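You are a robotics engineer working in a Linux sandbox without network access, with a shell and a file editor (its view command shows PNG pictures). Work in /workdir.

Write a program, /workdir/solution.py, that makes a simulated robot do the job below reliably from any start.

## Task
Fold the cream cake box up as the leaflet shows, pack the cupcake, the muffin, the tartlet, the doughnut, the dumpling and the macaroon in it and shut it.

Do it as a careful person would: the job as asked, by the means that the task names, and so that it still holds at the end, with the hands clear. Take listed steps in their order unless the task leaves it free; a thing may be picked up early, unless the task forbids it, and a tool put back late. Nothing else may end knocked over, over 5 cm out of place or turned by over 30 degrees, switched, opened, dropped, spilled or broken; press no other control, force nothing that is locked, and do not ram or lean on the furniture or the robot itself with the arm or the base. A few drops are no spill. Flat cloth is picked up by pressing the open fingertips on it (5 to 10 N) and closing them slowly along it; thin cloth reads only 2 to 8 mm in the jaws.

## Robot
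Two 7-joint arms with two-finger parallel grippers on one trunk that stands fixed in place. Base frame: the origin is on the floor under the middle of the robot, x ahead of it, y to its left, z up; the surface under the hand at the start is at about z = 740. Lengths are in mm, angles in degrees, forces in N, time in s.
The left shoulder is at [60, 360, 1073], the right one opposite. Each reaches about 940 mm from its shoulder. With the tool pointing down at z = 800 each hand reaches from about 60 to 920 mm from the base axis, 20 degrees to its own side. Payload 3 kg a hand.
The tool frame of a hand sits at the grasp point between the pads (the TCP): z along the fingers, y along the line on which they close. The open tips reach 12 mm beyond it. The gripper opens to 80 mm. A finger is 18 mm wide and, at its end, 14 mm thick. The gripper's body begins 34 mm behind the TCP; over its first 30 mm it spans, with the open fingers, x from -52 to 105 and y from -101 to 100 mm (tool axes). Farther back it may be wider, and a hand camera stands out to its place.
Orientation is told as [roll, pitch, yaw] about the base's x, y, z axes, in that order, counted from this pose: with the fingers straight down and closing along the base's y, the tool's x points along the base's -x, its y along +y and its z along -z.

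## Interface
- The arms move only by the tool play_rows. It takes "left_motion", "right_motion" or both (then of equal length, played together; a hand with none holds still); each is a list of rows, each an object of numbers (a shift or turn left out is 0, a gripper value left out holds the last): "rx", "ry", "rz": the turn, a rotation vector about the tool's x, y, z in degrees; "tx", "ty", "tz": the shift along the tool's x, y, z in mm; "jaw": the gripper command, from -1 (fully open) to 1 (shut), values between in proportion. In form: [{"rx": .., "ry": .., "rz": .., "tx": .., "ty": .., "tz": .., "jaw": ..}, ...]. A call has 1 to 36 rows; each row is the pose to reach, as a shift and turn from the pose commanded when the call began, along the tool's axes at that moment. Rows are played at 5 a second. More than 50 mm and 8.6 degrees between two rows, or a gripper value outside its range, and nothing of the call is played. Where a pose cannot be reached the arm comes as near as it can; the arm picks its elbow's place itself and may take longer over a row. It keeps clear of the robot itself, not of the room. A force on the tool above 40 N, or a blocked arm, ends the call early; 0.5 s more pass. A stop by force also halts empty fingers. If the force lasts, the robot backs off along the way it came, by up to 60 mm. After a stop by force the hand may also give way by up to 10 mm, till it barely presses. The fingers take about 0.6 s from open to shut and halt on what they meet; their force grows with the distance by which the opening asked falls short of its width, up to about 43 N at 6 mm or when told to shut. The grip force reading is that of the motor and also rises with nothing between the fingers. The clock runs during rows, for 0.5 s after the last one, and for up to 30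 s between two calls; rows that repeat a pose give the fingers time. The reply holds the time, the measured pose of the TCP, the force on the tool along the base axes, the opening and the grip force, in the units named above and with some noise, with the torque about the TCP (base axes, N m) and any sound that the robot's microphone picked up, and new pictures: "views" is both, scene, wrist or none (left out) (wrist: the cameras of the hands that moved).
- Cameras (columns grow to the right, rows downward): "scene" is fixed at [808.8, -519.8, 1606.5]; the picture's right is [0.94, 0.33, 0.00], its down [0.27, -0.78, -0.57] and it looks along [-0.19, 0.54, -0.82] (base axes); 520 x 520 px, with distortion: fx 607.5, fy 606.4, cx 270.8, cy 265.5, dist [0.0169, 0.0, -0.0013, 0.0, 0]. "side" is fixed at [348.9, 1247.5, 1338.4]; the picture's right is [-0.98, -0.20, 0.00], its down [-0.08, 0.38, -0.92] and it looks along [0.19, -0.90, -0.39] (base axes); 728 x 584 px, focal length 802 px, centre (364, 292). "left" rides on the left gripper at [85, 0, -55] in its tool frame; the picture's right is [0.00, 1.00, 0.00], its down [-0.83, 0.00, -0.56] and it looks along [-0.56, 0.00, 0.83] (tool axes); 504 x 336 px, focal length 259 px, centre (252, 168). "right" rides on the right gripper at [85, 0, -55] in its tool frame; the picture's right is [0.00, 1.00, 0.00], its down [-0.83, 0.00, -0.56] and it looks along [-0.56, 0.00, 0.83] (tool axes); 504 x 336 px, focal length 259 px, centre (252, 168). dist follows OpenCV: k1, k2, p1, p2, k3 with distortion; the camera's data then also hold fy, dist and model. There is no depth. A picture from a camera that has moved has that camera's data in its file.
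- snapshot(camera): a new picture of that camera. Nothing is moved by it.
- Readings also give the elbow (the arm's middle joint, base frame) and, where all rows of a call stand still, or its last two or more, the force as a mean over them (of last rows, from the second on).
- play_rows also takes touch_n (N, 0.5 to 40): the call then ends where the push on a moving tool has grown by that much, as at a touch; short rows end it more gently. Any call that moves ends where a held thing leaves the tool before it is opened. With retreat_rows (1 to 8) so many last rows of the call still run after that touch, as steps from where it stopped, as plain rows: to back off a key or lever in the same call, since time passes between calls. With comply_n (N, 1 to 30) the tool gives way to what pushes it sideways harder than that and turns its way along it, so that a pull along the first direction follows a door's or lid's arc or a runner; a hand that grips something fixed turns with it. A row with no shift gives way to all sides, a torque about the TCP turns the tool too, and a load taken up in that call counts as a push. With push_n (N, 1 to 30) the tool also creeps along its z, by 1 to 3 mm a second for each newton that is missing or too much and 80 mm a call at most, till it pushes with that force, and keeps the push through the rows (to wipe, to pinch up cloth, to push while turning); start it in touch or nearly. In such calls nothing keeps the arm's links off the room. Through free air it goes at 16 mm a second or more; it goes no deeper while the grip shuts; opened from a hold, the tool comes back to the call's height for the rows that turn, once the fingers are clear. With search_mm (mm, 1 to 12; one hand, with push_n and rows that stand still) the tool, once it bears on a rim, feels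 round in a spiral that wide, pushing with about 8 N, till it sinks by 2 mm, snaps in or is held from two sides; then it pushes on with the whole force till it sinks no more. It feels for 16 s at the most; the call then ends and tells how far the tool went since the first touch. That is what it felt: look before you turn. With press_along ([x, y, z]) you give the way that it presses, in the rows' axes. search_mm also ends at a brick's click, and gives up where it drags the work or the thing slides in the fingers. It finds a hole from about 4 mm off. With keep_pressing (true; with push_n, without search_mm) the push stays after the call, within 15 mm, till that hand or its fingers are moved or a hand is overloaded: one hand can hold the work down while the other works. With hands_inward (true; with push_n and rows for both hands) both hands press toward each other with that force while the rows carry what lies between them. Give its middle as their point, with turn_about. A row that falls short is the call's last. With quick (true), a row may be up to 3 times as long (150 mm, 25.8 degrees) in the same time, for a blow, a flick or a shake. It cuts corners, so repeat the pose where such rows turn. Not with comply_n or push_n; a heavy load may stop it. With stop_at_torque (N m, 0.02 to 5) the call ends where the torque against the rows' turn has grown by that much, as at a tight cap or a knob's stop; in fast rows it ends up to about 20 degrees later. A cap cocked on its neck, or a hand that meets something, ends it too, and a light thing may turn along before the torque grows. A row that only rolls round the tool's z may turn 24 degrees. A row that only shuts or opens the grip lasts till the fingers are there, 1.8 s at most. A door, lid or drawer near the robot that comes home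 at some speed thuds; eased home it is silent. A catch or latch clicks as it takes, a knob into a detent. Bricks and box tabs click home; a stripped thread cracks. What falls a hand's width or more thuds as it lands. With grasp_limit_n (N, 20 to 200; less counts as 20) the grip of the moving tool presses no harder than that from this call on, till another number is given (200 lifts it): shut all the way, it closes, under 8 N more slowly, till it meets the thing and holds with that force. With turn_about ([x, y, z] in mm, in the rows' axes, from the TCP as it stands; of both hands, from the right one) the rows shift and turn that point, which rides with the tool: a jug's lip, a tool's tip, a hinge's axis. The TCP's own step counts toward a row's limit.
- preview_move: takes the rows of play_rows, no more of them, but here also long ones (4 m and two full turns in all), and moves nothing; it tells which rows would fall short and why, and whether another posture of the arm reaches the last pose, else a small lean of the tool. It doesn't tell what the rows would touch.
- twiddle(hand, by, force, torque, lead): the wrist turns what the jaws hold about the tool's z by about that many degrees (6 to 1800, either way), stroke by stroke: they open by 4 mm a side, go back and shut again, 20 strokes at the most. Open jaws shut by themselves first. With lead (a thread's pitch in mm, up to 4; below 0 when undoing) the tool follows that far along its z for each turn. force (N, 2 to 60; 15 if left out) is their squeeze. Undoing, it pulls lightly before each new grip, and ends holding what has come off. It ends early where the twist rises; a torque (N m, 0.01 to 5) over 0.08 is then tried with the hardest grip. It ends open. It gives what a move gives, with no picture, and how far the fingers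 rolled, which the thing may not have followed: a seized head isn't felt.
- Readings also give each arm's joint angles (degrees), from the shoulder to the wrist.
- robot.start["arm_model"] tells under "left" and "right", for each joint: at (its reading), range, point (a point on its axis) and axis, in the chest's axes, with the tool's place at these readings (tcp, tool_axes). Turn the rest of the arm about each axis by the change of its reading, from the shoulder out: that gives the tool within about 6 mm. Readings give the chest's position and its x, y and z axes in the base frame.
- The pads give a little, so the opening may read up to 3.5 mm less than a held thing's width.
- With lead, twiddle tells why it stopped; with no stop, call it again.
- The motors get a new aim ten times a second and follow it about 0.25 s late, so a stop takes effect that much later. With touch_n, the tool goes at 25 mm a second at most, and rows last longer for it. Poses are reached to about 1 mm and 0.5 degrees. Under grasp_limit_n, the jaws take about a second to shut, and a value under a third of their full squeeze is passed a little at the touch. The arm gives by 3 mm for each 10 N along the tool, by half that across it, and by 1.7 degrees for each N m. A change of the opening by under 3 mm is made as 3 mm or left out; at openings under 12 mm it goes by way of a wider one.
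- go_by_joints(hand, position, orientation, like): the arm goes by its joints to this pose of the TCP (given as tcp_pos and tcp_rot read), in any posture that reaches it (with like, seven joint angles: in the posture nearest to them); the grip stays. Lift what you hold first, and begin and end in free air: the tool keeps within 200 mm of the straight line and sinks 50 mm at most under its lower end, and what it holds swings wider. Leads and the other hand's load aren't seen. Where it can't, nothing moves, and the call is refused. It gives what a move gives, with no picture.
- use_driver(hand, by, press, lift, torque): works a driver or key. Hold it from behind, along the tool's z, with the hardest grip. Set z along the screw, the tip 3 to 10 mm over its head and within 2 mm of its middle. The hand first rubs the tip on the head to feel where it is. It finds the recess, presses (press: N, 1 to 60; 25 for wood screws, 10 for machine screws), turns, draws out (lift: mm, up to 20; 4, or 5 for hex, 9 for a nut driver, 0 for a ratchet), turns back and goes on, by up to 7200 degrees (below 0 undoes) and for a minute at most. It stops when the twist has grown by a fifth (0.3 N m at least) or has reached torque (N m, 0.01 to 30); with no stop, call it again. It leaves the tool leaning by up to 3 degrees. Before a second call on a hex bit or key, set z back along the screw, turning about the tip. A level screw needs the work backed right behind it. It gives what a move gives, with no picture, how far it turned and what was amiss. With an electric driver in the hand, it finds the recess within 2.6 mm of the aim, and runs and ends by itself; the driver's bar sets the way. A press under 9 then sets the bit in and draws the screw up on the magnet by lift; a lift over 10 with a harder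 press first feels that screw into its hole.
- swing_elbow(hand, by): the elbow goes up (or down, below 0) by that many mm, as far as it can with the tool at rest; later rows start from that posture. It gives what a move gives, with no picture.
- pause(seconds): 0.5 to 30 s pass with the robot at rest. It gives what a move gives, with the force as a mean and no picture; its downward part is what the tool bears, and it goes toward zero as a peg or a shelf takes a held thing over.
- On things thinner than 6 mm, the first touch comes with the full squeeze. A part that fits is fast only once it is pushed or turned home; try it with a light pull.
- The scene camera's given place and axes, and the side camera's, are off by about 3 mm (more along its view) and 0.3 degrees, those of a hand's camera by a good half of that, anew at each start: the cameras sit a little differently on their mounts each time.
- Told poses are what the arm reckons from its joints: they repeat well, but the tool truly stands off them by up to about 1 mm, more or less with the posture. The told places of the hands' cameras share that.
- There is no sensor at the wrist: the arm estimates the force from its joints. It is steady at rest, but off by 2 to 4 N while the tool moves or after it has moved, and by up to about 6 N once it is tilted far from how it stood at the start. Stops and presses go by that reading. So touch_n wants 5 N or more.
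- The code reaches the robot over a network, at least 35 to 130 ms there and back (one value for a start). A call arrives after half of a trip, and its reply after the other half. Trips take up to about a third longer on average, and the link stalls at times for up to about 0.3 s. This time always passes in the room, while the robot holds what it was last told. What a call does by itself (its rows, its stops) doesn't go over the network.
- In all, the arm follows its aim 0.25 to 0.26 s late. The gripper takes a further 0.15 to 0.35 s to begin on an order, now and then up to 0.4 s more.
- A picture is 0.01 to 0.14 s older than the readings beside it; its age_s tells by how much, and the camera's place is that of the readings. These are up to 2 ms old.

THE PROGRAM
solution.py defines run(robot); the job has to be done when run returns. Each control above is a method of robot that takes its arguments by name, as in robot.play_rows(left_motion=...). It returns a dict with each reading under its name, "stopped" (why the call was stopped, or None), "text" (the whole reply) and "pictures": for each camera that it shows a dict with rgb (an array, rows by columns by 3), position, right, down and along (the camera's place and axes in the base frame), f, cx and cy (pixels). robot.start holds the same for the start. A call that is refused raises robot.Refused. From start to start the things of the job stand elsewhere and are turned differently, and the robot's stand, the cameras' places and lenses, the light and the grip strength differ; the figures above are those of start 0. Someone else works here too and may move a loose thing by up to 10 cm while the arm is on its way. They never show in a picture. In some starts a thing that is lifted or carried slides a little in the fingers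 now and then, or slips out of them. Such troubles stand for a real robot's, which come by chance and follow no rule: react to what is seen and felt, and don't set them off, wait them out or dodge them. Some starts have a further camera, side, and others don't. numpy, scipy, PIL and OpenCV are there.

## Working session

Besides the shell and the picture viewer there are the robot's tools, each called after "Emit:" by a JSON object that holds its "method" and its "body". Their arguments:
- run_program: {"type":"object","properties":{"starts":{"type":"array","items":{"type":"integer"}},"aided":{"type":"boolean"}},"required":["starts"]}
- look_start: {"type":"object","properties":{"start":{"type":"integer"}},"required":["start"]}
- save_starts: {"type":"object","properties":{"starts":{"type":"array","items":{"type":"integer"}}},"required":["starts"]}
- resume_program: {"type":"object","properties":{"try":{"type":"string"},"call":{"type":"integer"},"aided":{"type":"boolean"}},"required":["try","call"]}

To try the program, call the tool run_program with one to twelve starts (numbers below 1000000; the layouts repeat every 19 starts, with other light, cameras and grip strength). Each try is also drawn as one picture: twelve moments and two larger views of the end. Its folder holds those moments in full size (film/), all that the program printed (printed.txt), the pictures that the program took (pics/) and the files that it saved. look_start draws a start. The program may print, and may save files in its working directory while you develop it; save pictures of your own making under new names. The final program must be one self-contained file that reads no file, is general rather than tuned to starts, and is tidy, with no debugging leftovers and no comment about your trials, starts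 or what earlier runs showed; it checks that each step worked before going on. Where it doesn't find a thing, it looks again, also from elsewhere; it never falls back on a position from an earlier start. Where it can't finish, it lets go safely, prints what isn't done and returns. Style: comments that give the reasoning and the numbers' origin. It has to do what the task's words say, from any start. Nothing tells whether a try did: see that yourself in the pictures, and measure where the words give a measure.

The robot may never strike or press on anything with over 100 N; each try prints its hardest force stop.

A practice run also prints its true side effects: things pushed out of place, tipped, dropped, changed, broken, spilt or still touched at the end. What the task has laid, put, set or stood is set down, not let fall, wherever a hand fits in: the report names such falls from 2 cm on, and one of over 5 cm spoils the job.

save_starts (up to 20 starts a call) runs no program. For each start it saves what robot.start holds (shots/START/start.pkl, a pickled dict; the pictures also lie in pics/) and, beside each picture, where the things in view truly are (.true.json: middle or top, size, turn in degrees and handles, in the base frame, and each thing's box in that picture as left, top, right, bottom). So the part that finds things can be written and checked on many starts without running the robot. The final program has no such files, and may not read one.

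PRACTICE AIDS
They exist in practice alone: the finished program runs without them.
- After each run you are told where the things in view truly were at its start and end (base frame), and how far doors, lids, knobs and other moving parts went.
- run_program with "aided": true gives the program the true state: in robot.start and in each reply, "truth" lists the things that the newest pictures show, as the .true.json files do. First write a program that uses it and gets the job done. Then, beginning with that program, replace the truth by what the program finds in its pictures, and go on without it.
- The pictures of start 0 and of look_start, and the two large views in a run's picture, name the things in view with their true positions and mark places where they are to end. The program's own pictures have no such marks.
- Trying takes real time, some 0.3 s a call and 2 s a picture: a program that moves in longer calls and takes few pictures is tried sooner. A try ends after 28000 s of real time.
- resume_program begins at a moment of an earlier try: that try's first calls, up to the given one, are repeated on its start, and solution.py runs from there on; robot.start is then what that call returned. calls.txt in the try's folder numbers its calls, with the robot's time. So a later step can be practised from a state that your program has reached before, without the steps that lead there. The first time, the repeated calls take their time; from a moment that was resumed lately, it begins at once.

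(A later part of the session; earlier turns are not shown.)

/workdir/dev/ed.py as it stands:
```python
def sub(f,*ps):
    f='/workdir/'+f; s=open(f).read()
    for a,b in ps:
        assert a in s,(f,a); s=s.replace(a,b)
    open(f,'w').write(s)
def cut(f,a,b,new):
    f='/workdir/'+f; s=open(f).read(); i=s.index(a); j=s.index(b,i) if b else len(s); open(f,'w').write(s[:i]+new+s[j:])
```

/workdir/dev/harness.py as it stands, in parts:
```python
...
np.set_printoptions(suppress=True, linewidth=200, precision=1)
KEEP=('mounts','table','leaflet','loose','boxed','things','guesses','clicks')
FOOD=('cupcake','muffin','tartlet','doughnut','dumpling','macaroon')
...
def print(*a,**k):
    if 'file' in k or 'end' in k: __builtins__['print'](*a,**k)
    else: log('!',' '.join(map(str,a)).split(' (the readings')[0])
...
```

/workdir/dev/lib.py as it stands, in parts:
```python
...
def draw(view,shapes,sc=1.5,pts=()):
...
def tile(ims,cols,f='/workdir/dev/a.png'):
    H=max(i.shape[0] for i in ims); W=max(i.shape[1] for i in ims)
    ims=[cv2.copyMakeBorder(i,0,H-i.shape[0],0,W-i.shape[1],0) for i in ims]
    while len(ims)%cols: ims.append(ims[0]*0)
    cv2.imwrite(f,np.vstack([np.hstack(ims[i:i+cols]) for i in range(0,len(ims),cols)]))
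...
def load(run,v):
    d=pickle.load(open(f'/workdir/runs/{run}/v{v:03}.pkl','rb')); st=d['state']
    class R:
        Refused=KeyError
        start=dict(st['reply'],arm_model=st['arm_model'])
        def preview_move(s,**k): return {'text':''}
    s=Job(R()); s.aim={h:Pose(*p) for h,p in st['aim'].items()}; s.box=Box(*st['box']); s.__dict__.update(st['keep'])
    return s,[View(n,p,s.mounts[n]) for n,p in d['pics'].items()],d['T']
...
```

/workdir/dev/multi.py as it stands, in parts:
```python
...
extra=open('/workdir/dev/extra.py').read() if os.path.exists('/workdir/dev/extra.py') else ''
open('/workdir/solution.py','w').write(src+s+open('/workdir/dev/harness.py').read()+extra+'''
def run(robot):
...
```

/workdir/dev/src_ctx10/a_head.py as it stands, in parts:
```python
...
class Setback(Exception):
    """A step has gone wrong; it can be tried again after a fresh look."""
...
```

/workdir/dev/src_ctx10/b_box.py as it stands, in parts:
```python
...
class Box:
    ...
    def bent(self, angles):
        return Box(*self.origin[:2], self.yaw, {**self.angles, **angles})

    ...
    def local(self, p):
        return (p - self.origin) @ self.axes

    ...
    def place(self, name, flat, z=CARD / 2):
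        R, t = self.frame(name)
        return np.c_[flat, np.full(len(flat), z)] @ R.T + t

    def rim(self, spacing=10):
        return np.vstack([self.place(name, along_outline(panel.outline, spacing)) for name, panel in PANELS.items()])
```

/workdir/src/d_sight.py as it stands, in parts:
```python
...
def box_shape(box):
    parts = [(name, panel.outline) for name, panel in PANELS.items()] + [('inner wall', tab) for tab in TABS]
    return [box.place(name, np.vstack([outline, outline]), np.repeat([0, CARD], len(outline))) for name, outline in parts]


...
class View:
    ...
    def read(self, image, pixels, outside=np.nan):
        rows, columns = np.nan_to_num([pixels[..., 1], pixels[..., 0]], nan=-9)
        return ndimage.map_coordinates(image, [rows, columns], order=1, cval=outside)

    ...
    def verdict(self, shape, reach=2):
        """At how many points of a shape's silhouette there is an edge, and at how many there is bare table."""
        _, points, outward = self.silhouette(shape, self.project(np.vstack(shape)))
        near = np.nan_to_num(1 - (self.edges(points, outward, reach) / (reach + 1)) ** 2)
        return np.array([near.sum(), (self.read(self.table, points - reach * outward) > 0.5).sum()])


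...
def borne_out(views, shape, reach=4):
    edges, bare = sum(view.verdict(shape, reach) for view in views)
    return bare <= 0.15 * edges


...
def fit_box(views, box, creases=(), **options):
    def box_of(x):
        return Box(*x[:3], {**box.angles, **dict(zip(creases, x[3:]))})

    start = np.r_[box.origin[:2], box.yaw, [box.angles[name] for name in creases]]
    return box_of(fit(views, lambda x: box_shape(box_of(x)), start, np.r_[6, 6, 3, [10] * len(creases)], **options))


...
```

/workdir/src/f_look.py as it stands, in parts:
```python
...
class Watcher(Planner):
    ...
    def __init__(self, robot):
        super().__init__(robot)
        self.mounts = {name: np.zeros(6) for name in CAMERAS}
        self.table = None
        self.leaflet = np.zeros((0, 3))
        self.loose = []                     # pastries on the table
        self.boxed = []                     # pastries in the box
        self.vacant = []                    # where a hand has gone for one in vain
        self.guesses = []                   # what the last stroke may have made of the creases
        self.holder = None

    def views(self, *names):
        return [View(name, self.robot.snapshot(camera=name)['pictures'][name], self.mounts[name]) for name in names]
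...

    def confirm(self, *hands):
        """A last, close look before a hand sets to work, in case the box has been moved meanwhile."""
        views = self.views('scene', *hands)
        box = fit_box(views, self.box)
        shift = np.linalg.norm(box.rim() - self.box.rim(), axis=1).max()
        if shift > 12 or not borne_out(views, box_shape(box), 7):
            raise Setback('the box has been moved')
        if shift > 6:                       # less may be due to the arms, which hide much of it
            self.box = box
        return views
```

```bash
cd /workdir && grep -h -B1 -A1 'confirm v83' runs/124_start17/log.txt | cut -c1-150;  grep -h 'confirm v\(49\|56\|45\|47\) ' runs/124_start1[178]/log.txt | cut -c1-120; cat > dev/t.py <<'E'
exec(open('/workdir/dev/lib.py').read())
ims=[]
for run,k in (('124_start17',83),('124_start11',56)):
    s,V,T=load(run,k); b=fit_box(V,s.box); t=T['cream cake box']; print(s.box.local(b.origin),b.yaw-s.box.yaw,s.box.local(np.array(t['centre'])),t['yaw']-s.box.yaw,t['tilt'],[v.verdict(box_shape(b),7) for v in V],[v.verdict(box_shape(s.box),7) for v in V],{k:(round(s.box.angles[k]),T[k]['now']) for k in('lid','back wall') if k in T})
    ims+=[draw(v,[box_shape(b)],1)[:336] if v.name!='scene' else draw(v,[box_shape(b)],1)[120:456] for v in V[:2]]
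tile(ims,2)
E
python3 dev/t.py; cat src/i_shut.py
```

```text
  r 1476.1 [  -0.5 -110.5   42.4] e [-0.5 -1.1 -0.2] F [-0.1 -0.  -0.6] w 70.0 0.1 | oF [-0.1 -0.4  1.5]
 confirm v83 [-4.5 -4.9] 0.6  POSE ERR [-5.5 -6.7  1.2] tilt 0 ANG ERR {'lid': (26, 21.9)}
  r 1477.3 [ -0.  -94.5  42.4] e [-0.  -1.1 -0.2] F [1.1 0.5 1. ] w 70.0 0.0 | oF [-0.  -0.5  1.6]
 confirm v56 [-1.9 -9.7] 0.2  POSE ERR [ -2.5 -10.3   0.3] tilt 3
 confirm v45 [0. 0.] 0.0 
 confirm v47 [0. 0.] 0.0 
 confirm v49 [ 5.5 -4.1] -0.0  POSE ERR [ 4.9 -5.1 -0.5] tilt 1
 confirm v45 [4.  1.6] 0.9  POSE ERR [4.2 1.6 0.6] tilt 0
 confirm v47 [4.5 1.2] 1.1  POSE ERR [4.7 0.7 0.6] tilt 0
 confirm v49 [0. 0.] 0.0 
[-6.2 -6.6  0. ] 0.2625025541278774 [0.9 1.8 1. ] -0.6082152675958614 0 [array([5.4, 0. ]), array([287.3,  53. ])] [array([7.8, 0. ]), array([263.9,  54. ])] {'lid': (26, 21.9)}
[-1.8 -9.8  0. ] 0.08916110690235257 [0.5 0.6 5. ] -0.07681743895909854 3 [array([214.5,   0. ]), array([289.6,  11. ])] [array([189.,   2.]), array([  7., 179.])] {'lid': (2, -0.4)}

# ---------------------------------------------------------------------------- shutting
# Back wall, lid and the fingers' reach under the lid, as the two rise together under a light push.
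RISE = np.array([(0, 0, 3), (5, 5, 5), (12, 10, 8), (18, 13, 11), (26, 14, 14), (35, 14, 17), (45, 12, 20), (75, 12, 20),
                 (88, 14, 20), (90, 25, 20), (90, 60, 20)], float)


def lid_at(box, back, lid):
    return box.bent({'back wall': back, 'lid': lid})


def scoop(box, along, slope, clear=0.0):
    """Shut fingers, leaning back, behind the front edge of a lid that has risen by `slope` degrees in all."""
    back, lid, bite = (np.interp(slope, RISE[:, :2].sum(1), column) for column in RISE.T)
    box, R = lid_at(box, back, lid), upright(box.yaw + 90, 45)
    _, ray, inward = box.frame('lid')[0].T
    lip = box.place('lid', [(along, 263.5)], 0)[0] + bite * (R[:, 2] if R[:, 2] @ inward < 0 else -ray)
    return Pose(lip + clear * box.heading(90) - R @ [np.copysign(HALF_FINGER, R[:, 0] @ inward), 0, TIP], R, 0)


def astride(box, flip, back, lid):
    """One fingertip on the lid, 62 mm from its crease, and the other behind the back wall."""
    slope = 180 - back - lid
    roll = min(36, slope + 14)
    (c, s), behind = cos_sin(roll), box.heading(90)
    across, down = s * UP - c * behind, -s * behind - c * UP
    R = np.column_stack([np.cross(flip * across, down), flip * across, down])
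    spot = lid_at(box, back, lid).place('lid', [(0, 119.7 + 62)], -FINGER / 2 * abs(cos_sin(slope - roll)[1]))[0]
    return Pose(spot - TIP * down - (32 + FINGER / 2) * across, R, 64)


def from_the_front(box, v, z, pitch, opening):
    """A hand that leans away from the lid, with the leading edge of its fingertips at that place."""
    R = upright(box.yaw + 90, -pitch)
    return Pose(box.point(0, v, z) - R @ [-HALF_FINGER, 0, TIP], R, opening)


class Shutter(Packer):
    def raise_lid(self, peak, seconds):
        """Stands the back wall up with the lid, till that slopes by `peak` degrees, and lets them spring back."""
        if self.edge_height('lid', (0, 263.5)) < 20:        # too low for the fingertips to get under it
            return self.lift_by_wing(56, 22)
        first = max(7, self.box.slope() - 3)
        strokes = [Option('left', [hovering(scoop(self.box, u, first, 40))]
                          + [scoop(self.box, u, *at) for at in ((first, 40), (57, 0), (peak, 0))], abs(u) / 30, u) for u in (0, -30, 30)]
        holds = [Option('right', [pose, hovering(pose)], 0, (u, -74)) for u in (0, -20, -40, 20) for pitch in (0, -20, -40)
                 for pose in [tip_at(self.box.point(u, -74, 46), upright(self.box.yaw + 90, pitch), 0)]]
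        u = self.set_up(strokes, {'back wall': 88, 'lid': peak - 95}, lambda a, b: abs(a.how - b.how[0]) / 40, holds).how
        self.guesses += [{'back wall': back, 'lid': lid} for back in (35, 45, 55) for lid in (5, 15, 25)]
        self.move('left', [scoop(self.box, u, first, 40)] * 2, 20)
        self.move('left', [scoop(self.box, u, first)], 5)
        self.move('left', [scoop(self.box, u, slope) for slope in np.arange(peak, first, -4)[::-1]], 15)
        self.wait(seconds)
        self.move('left', [scoop(self.box, u, slope) for slope in np.linspace(peak, 0.38 * peak, 14)]
                  + [scoop(self.box, u, 0.38 * peak, 50)], 25)

    def shut_lid(self):
        """The left hand brings the lid down. The right one first keeps the box from sliding away."""
        now, behind = (self.box.angles['back wall'], self.box.angles['lid']), self.box.heading(90)
        room = 75 + 3 * max(0, 62 - self.box.slope())        # for the palm to come down behind the lid's far end
        for flip in (-1, 1):
            first, stop = shifted(astride(self.box, flip, *now), room * behind), from_the_front(self.box, -95, 39, 40, 70)
            legs = self.legs({'left': first, 'right': stop})
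            if legs and self.rehearse(legs + [('left', [astride(self.box, flip, 90, 75)])]):
                break
        else:
            raise Setback('the hands found no room at the lid')
        self.follow(legs)
        self.confirm('right')
        box = self.box
        self.guesses = [{'back wall': back, 'lid': lid, 'lid flap': flap} for back in (45, 58, 70, 88)
                        for lid, flap in ((20, 45), (35, 45), (45, 65), (58, 65), (75, 75), (92, 88))]
        self.box = box.bent(self.guesses[-1])
        try:
            self.move('right', [from_the_front(box, -79, 39, 40, 70)], 6)
            self.move('left', [shifted(astride(box, flip, *now), 45 * behind)]
                      + [astride(box, flip, *np.maximum(at, now)) for at in ((65, 35), (80, 40), (90, 42), (90, 50), (90, 57))], 12)
            self.move('right', [from_the_front(box, -119, 39, 40, 70)], 20)
            self.move('left', [astride(box, flip, 90, lid) for lid in (66, 70, 75)], 6)
            self.tuck_flap(box, flip)
        finally:
            self.move('right', [shifted(self.aim['right'], -45 * behind)], 15)
            self.move('left', [shifted(self.aim['left'], 60 * UP + k * behind) for k in (20, 80)], 8)

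    def tuck_flap(self, box, flip):
        """The right hand bends the flap in and guides it past the front wall like a shoehorn."""
        def span():
            a, b = self.pose('left'), self.pose('right')
            return (a.p + a.R @ [0, -flip * a.w / 2, TIP] - b.p - b.R @ [-HALF_FINGER, 0, TIP]) @ box.heading(90)

        self.move('right', [from_the_front(box, -110, 50, 10, 0)], 20)
        self.move('right', [from_the_front(box, -66, 50, 10, 0)], 3.5)
        # The flap's end has to be 6 mm inside the inner wall, which is 150 mm from the back of the box.
        for _ in range(3):
            if span() > 144.5:
                self.move('right', [shifted(self.aim['right'], min(span() - 143.3, 12) * box.heading(90))], 3)
        # Card that slides under loaded fingertips jerks unless it goes very slowly.
        self.move('left', [astride(box, flip, 90, lid) for lid in (80, 84, 87)], 1)
        self.move('right', [from_the_front(box, -90, 50, 18, 0)], 8)
        self.move('left', [astride(box, flip, 90, 94)], 1.2)
        self.wait(5)
```

View /workdir/dev/a.png

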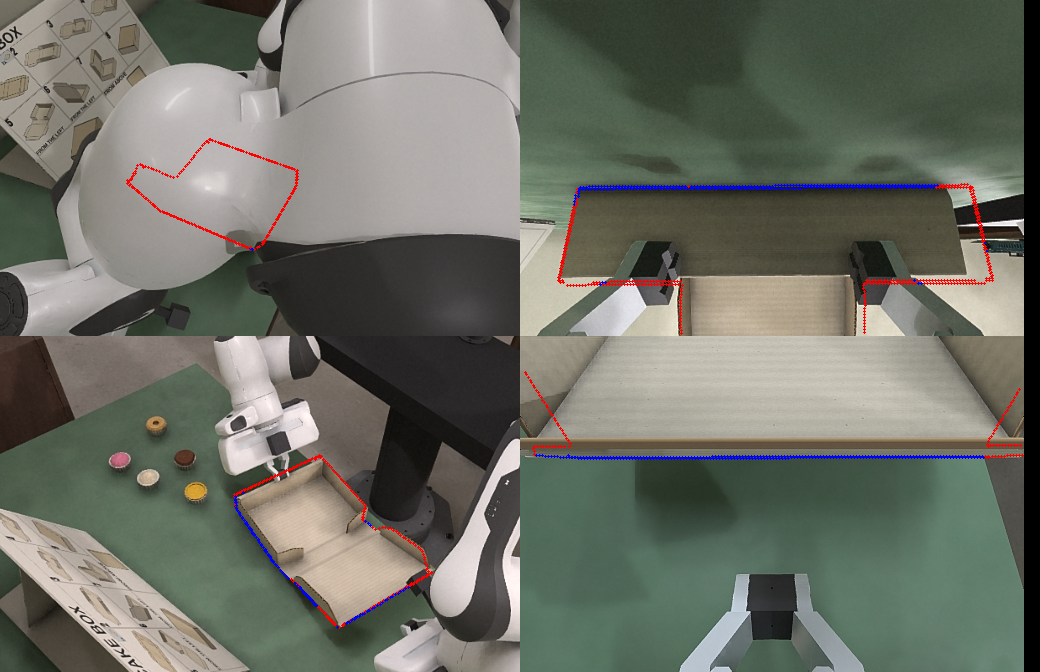

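```bash
cd /workdir && cat > dev/e.py <<'E'
exec(open('/workdir/dev/ed.py').read())
cut('src/f_look.py','    def confirm(self',None,'''    def confirm(self, *hands):
        """A last, close look before a hand sets to work, in case the box has been moved meanwhile."""
        def shift(box):
            return np.linalg.norm(box.bent(self.box.angles).rim() - self.box.rim(), axis=1).max()

        views = self.views('scene', *hands)
        box = fit_box(views, self.box)
        # The arms hide much of the box, so this look may be 10 mm off, or mislead altogether. It is
        # not heeded if the full look after its last alarm has found the box in its old place.
        misleading, self.doubted = self.doubted and shift(self.doubted) < 5, None
        if not misleading and (shift(box) > 12 or not borne_out(views, box_shape(box), 7)):
            self.doubted = self.box
            raise Setback('the box seems to have been moved')
        return views
''')
sub('src/f_look.py',("        self.holder = None\n\n    def views","        self.doubted = None                 # the box as it was thought to lie at the last alarm\n        self.holder = None\n\n    def views"))
sub('dev/harness.py',("'guesses','clicks')","'guesses','clicks','vacant','lockings')"))
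E
python3 dev/e.py; cat src/e_plan.py; sed -n '/def cost(placing)/,/def lean_in/p' src/g_fold.py
```

```text
# ---------------------------------------------------------------------------- keeping clear
Option = namedtuple('Option', 'hand poses cost how')    # one way to do a stroke; it begins at poses[0]
ARM_ROOM = 10          # the elbows' places are foreseen only roughly
HAND_ROOM = 14
THING_ROOM = 6
HOVER = 62             # fingertips this high pass over the walls


def upright(yaw, pitch=0):
    """The tool with level jaws; a pitch above 0 raises its camera."""
    return turn(UP, yaw) @ DOWNWARD @ turn([0, 1, 0], pitch)


def tip_at(point, R, opening, across=0.0):
    """The pose that puts the lowest edge of the fingertips at a point, `across` from their middle."""
    x = -HALF_FINGER * np.sign(np.round(R[2, 0], 2))
    return Pose(point - R @ [x, across, TIP], R, opening)


def at_height(pose, z):
    return shifted(pose, UP * (z - pose.p[2]))


def crossing(a, b):
    """A cost for hands that pass over to each other's side, where they bar each other's way."""
    left, right = (a, b) if a.hand == 'left' else (b, a)
    return (max(0, right.poses[0].p[1] - left.poses[0].p[1] + 20) / 35) ** 2


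def roomy(gaps, wanted):
    """Whether a way keeps its distance, or at least comes no nearer than its ends are."""
    return min(gaps) >= min(wanted, gaps[0] - 2, gaps[-1] - 2)


class Planner(Motion):
    """Chooses among poses, and finds ways to them, so that nothing is touched but the work."""

    def __init__(self, robot):
        super().__init__(robot)
        self.box = None
        self.things = np.zeros((0, 3))      # points on whatever else stands on the table

    def standing(self, boxes=None, spacing=10):
        rim = np.vstack([box.rim(spacing) for box in boxes or [self.box]])
        return rim[rim[:, 2] > TABLE + 7]

    def effort(self, hand, pose):
        arm = self.arms[hand]
        return abs(arm.yaw(pose) - arm.yaw(self.aim[hand])) / 200 + np.linalg.norm(pose.p - self.aim[hand].p) / 600

    def in_reach(self, options):
        """The options that are in reach, and their arms' spheres."""
        kept, spheres = [], []
        for hand in HANDS:
            own = [x for x in options if x.hand == hand and abs(self.arms[hand].twist(x.poses[0])) < 157]
            if own:
                ok, arm = self.solve(hand, [pose for option in own for pose in option.poses])
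                ok = ok.reshape(len(own), -1).all(1)
                kept += [option._replace(cost=option.cost + self.effort(hand, option.poses[0]))
                         for option, good in zip(own, ok) if good]
                spheres += list(arm.reshape(len(own), -1, *arm.shape[1:])[ok])
        return kept, spheres

    def clear_of_things(self, options, walls):
        kept = []
        for option in options:
            gap = min(hand_gap(pose, self.things) for pose in option.poses)
            if gap > THING_ROOM and min(hand_gap(pose, walls, False) for pose in option.poses) > 1:
                kept.append(option._replace(cost=option.cost + max(0, 20 - gap) / 5))
        return kept

    def pairs(self, strokes, holds, pair_cost, boxes):
        """Yields strokes and holds, the cheapest first, that get along while the card takes the shapes in `boxes`."""
        walls, rim = self.standing(boxes), boxes[0].rim()
        fixed = rim[(rim[:, 2] > TABLE + 7) & (np.linalg.norm(boxes[-1].rim() - rim, axis=1) < 1)]
        strokes, stroke_arms = self.in_reach(self.clear_of_things(strokes, fixed))
        holds, hold_arms = self.in_reach([hold for hold in holds if any(x.hand != hold.hand for x in strokes)])
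        ranked = [(stroke.cost + hold.cost + cost, False, i, j)
                  for (i, stroke), (j, hold) in product(enumerate(strokes), enumerate(holds))
                  if hold.hand != stroke.hand and (cost := pair_cost(stroke, hold) + crossing(stroke, hold)) < 10]
        heapq.heapify(ranked)
        skins = {}
        while ranked:
            cost, checked, i, j = heapq.heappop(ranked)
            if checked:
                yield strokes[i], holds[j]
                continue
            if j not in skins:
                pose = holds[j].poses[0]
                free = (all(hand_gap(shifted(pose, UP * z), walls) > 3 for z in (4, 15, 30, 45))
                        and hand_gap(pose, self.things) > HAND_ROOM)
                skins[j] = hand_points(pose) if free else None
            if skins[j] is None:
                continue
            arms = arm_gap(stroke_arms[i], hold_arms[j][:1]).min()
            hands = min(hand_gap(pose, skins[j]) for pose in strokes[i].poses) if arms > ARM_ROOM else 0
            if hands > HAND_ROOM:
                heapq.heappush(ranked, (cost + max(0, 60 - arms) / 12 + max(0, 30 - hands) / 8, True, i, j))

    def route(self, hand, start, goal, other, pinch):
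        """Rows from pose to pose past the other hand: over the walls, and if need be round the arm's own side."""
        arm, home = self.arms[hand], self.home(hand, start).p
        other_arm, skin = self.solve(OTHER[hand], [other])[1], hand_points(other)
        things = np.vstack([self.things, self.standing()])
        # After a stroke it isn't known yet how high the card stands, so a hand that is to go up does so first.
        wanted = 60 * (goal.p[2] > TABLE + 200)
        for side, rise in sorted(product((0, 0.3, 0.6, 1), (0, 60, 150, 260)), key=lambda k: 400 * k[0] + abs(k[1] - wanted)):
            a, b = (at_height(x, max(x.p[2], TABLE + HOVER + TIP + rise)) for x in (start, goal))
            way = [a] + [arm.carried(x, x.p + side * (home - x.p) * [1, 1, 0]) for x in (a, b)] + [b, goal]
            way = [x for x, before in zip(way, [start] + way)
                   if not (np.allclose(x.p, before.p) and np.allclose(x.R, before.R))]
            way = [x._replace(w=start.w) if x is a else x for x in way] or [goal]
            poses = [start] + self.rows(hand, way, 18, start)
            ok, spheres = self.solve(hand, poses)
            if ((~ok[np.argmax(ok):]).sum() < 2 + pinch and roomy(arm_gap(spheres, other_arm), ARM_ROOM - pinch)
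                    and roomy([hand_gap(pose, skin) for pose in poses], HAND_ROOM + 8 - pinch)
                    and roomy([hand_gap(pose, things) for pose in poses], THING_ROOM + 6 - pinch)):
                return way
        return None

    def home(self, hand, like):
        """A place to wait, on the arm's own side, well off the tray and higher than the open lid."""
        arm = self.arms[hand]
        y = max(1.15 * arm.shoulder[1], self.box.origin[1] + 0.9 * arm.shoulder[1], key=abs)
        level = like._replace(R=upright(arm.yaw(like) - 0.15 * arm.twist(like)))
        return arm.carried(level, np.array([arm.shoulder[0] + 370, y, TABLE + 280]))

    def legs(self, goals, keep=(), pinch=0):
        """Moves, one hand at a time, to the goals; a hand that is not to keep still may step aside first.
        To get out of a tight spot, the margins are cut by `pinch` mm."""
        free = [hand for hand in HANDS if hand not in keep]
        for aside, order in product([()] + [(hand,) for hand in free] + list(permutations(free, 2)), permutations(goals)):
            at, legs = {hand: self.pose(hand) if hand in keep else self.aim[hand] for hand in HANDS}, []
            for hand, goal in ([(hand, self.home(hand, goals.get(hand, at[hand]))) for hand in aside]
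                               + [(hand, goals[hand]) for hand in order]):
                way = self.route(hand, at[hand], goal, at[OTHER[hand]], pinch)
                if way is None:
                    break
                at[hand] = goal
                legs.append((hand, way))
            else:
                if self.rehearse(legs):
                    return legs
        return None

    def follow(self, legs):
        """The arms lag and cut corners, so they dwell after rising and before coming down."""
        for hand, way in legs:
            top = way[-2] if len(way) > 1 else self.aim[hand]
            self.move(hand, way[:-1][:1] + way[:-1] + [top] * 2 + self.rows(hand, way[-1:], 22, top))

    def unwind(self):
        """A wrist that has passed its straight pose may have flipped over. Only a move by the joints undoes that."""
        for hand in HANDS:
            with suppress(Setback):
                self.move(hand, [at_height(self.aim[hand], TABLE + 300)], 20)
        for hand in HANDS:
            with suppress(Setback, self.robot.Refused):
                self.take(self.robot.go_by_joints(hand=hand, position=self.home(hand, self.aim[hand]).p.tolist(),
                                                  orientation=[0, 0, 0], like=self.robot.start['arm_model'][hand]['at']))
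            self.reckon_anew(hand)

    def travel(self, hand, goal, keep=()):
        legs = self.legs({hand: goal}, keep) or self.legs({hand: goal}, keep, 9)
        if legs is None:
            raise Setback(f'there is no free way for the {hand} hand')
        self.follow(legs)
        def cost(placing):
            # A palm overhangs the edge that it works by 70 mm, a pair of fingers by 60. The right arm
            # reaches 790 mm with the tool upright, and the left one has little play within 300 mm.
            far = np.linalg.norm(placing[:2] - self.arms['right'].shoulder[:2])
            cramped = np.maximum(np.r_[[100, 65, 15, 315] - gaps(placing), far - 690], 0) / [25, 15, 15, 25, 50]
            return cramped @ cramped + (wrap(placing[2]) / 15) ** 2 + np.linalg.norm(placing - now) / 150

        steps = np.arange(-160, 161, 20)
        placings = now + grid(steps, steps, np.arange(-48, 49, 8))
        costs = np.array([cost(placing) for placing in placings])
        least = np.minimum([12, 12, -20, 0], gaps(now) - [2, 2, 15, 0])
        given = [now]
        for goal in placings[np.argsort(costs)[:(costs < cost(now) - gain).sum()]]:
            distinct = np.linalg.norm((given - goal) * [1, 1, 3], axis=1).min() > 35
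            if distinct and all((gaps(placing) >= least).all() for placing in np.linspace(now, goal, 16)):
                given.append(goal)
                yield goal

    def slide(self, placing):
        """Rubber grips the card better than the table does, so two fingertips on the floor take the box along."""
        now = np.r_[self.box.origin[:2], self.box.yaw]
        # The floor rubs on the table farther out than the fingertips do, so it turns only while it glides:
        # a degree takes about 14 mm. What the way lacks of that is made up by small circles.
        straight = np.linalg.norm((placing - now)[:2])
        loops = np.ceil(max(0, 14 * abs(placing[2] - now[2]) - straight) / (2 * np.pi * LOOP))
        shares = np.linspace(0, 1, int((straight + 2 * np.pi * LOOP * loops) / 5) + 2)
        boxes = [Box(*now + k * (placing - now) + LOOP * min(1, 2 * loops * min(k, 1 - k)) * np.r_[cos_sin(360 * loops * k), 0])
                 for k in shares]
        options = []
        for hand, yaw, pitch in product(HANDS, range(0, 360, 45), (0, 15)):
            way = [tip_at(box.point(0, 15, CARD), upright(box.yaw + yaw, pitch), 70) for box in boxes]
            if hand_gap(way[0], self.standing()) > 2:
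                options.append(Option(hand, way[::4] + way[-1:], pitch / 20, way))
        options = self.in_reach(self.clear_of_things(options, self.leaflet))[0]
        if not options:
            raise Setback('no hand can slide the box')
        hand, _, _, way = min(options, key=lambda option: option.cost)
        sink = self.arms[hand].give(way[0].p, -10 * UP)
        self.travel(OTHER[hand], self.home(OTHER[hand], self.aim[OTHER[hand]]))
        self.travel(hand, hovering(way[0]))
        self.confirm(hand)
        self.move(hand, [shifted(pose, sink) for pose in way] + [shifted(way[-1], z * UP) for z in (-3, 0, 5, 15)])
        self.box = Box(*placing, self.box.angles)

    def holds(self, moving):
        """Ways to pin the card with shut fingertips: on the floor, or where that is too near, on a flat wall beside it."""
        rows = (-60, -30, 0, 30, 60)
        spots = list(product((-80, -45, 0, 45, 80), rows))
        for side, s in (('left side', -1), ('right side', 1)):
            if side not in moving and not self.box.angles[side]:
                spots += [(120 * s, v) for v in rows]
        for name, v in (('front wall', -105), ('back wall', 105)):
            if max(moving.values()) >= 90 and name not in moving and not self.box.angles[name]:
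                spots += [(u, v) for u in (-70, 0, 70)]
        options = []
        for spot, yaw, pitch in product(spots, range(0, 360, 30), (-17, 0, 20, 35)):
            pose = tip_at(self.box.point(*spot, CARD), upright(self.box.yaw + yaw, pitch), 0)
            options += [Option(hand, [pose, hovering(pose)], abs(pitch) / 40, spot) for hand in HANDS]
        return options

    def press(self, hold):
        """The arm's stiffness changes with its posture, so the second half of the press goes by the force felt."""
        hand, pose = hold.hand, hold.poses[0]
        sink = self.arms[hand].give(pose.p, -PRESS / 2 * UP)
        self.holder = hold
        self.move(hand, [shifted(pose, UP * z) for z in (6, 3)] + [shifted(pose, sink * k) for k in np.linspace(0, 1, 4)])
        if self.force(hand)[2] < PRESS / 4:
            raise Setback('the card is not pinned')
        self.move(hand, [shifted(pose, sink * min(2, PRESS / self.force(hand)[2]))], 2)

    def part_way(self, moving, k):
        return {name: self.box.angles[name] + k * (angle - self.box.angles[name]) for name, angle in moving.items()}

    def rehearsed(self, pairs, spare):
        """Yields the pairs that the arms can manage with so many mm to spare, with the moves there and at work."""
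        for stroke, hold in pairs:
            legs = self.legs({hold.hand: shifted(hold.poses[0], UP * 12), stroke.hand: stroke.poses[0]})
            # The arms lean toward each other as they work, and the card may shift.
            nearer = spare * unit(hold.poses[0].p - stroke.poses[-1].p)
            work = [(hold.hand, hold.poses[:1]), (stroke.hand, [shifted(pose, nearer) for pose in stroke.poses + stroke.poses[:1]])]
            if legs and self.rehearse(legs + work):
                yield stroke, hold, legs, work

    def find_room(self, strokes, holds, pair_cost, boxes):
        """Slides the box to where one of the strokes can be done."""
        def pairs_at(placing):
            there = [Box(*placing, box.angles) for box in boxes]
            R = there[0].axes @ self.box.axes.T
            moved = [[x._replace(poses=[Pose(there[0].point(*self.box.local(p)), R @ tool, w) for p, tool, w in x.poses])
                      for x in options] for options in (strokes, holds)]
            return list(islice(self.pairs(*moved, pair_cost, there), 4))

        now = np.r_[self.box.origin[:2], self.box.yaw]
        # A slide may fall short by a third, so if possible that much of it should do.
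        for (share, spare), placing in product(((0.65, 22), (1, 7)), islice(self.placings(-25), 60)):
            if pairs_at(now + share * (placing - now)) and any(self.rehearsed(pairs_at(placing), spare)):
                return self.slide(placing)

    def set_up(self, strokes, moving, pair_cost, holds=None):
        """Pins the card with one hand and brings the other one over the start of the best stroke."""
        boxes = [self.box.bent(self.part_way(moving, k)) for k in (0, 0.5, 0.75, 1)]
        holds = holds or self.holds(moving)
        pairs = list(islice(self.pairs(strokes, holds, pair_cost, boxes), 12))
        for stroke, hold, legs, work in chain(self.rehearsed(pairs, 22), self.rehearsed(pairs, 7)):
            self.follow(legs)
            # An arm that holds still no longer takes its elbow out of the way.
            if self.rehearse(work[1:]):
                self.press(hold)
                if self.strike_off(self.confirm(stroke.hand)):
                    raise Setback('a pastry has been moved')
                self.guesses = [self.part_way(moving, k) for k in np.linspace(0.08, 1, 12)]
                return stroke
        self.find_room(strokes, holds, pair_cost, boxes)
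        raise Setback('the hands found no room at the ' + next(iter(moving)))

    def lean_in(self, hand, out, wanted):
```

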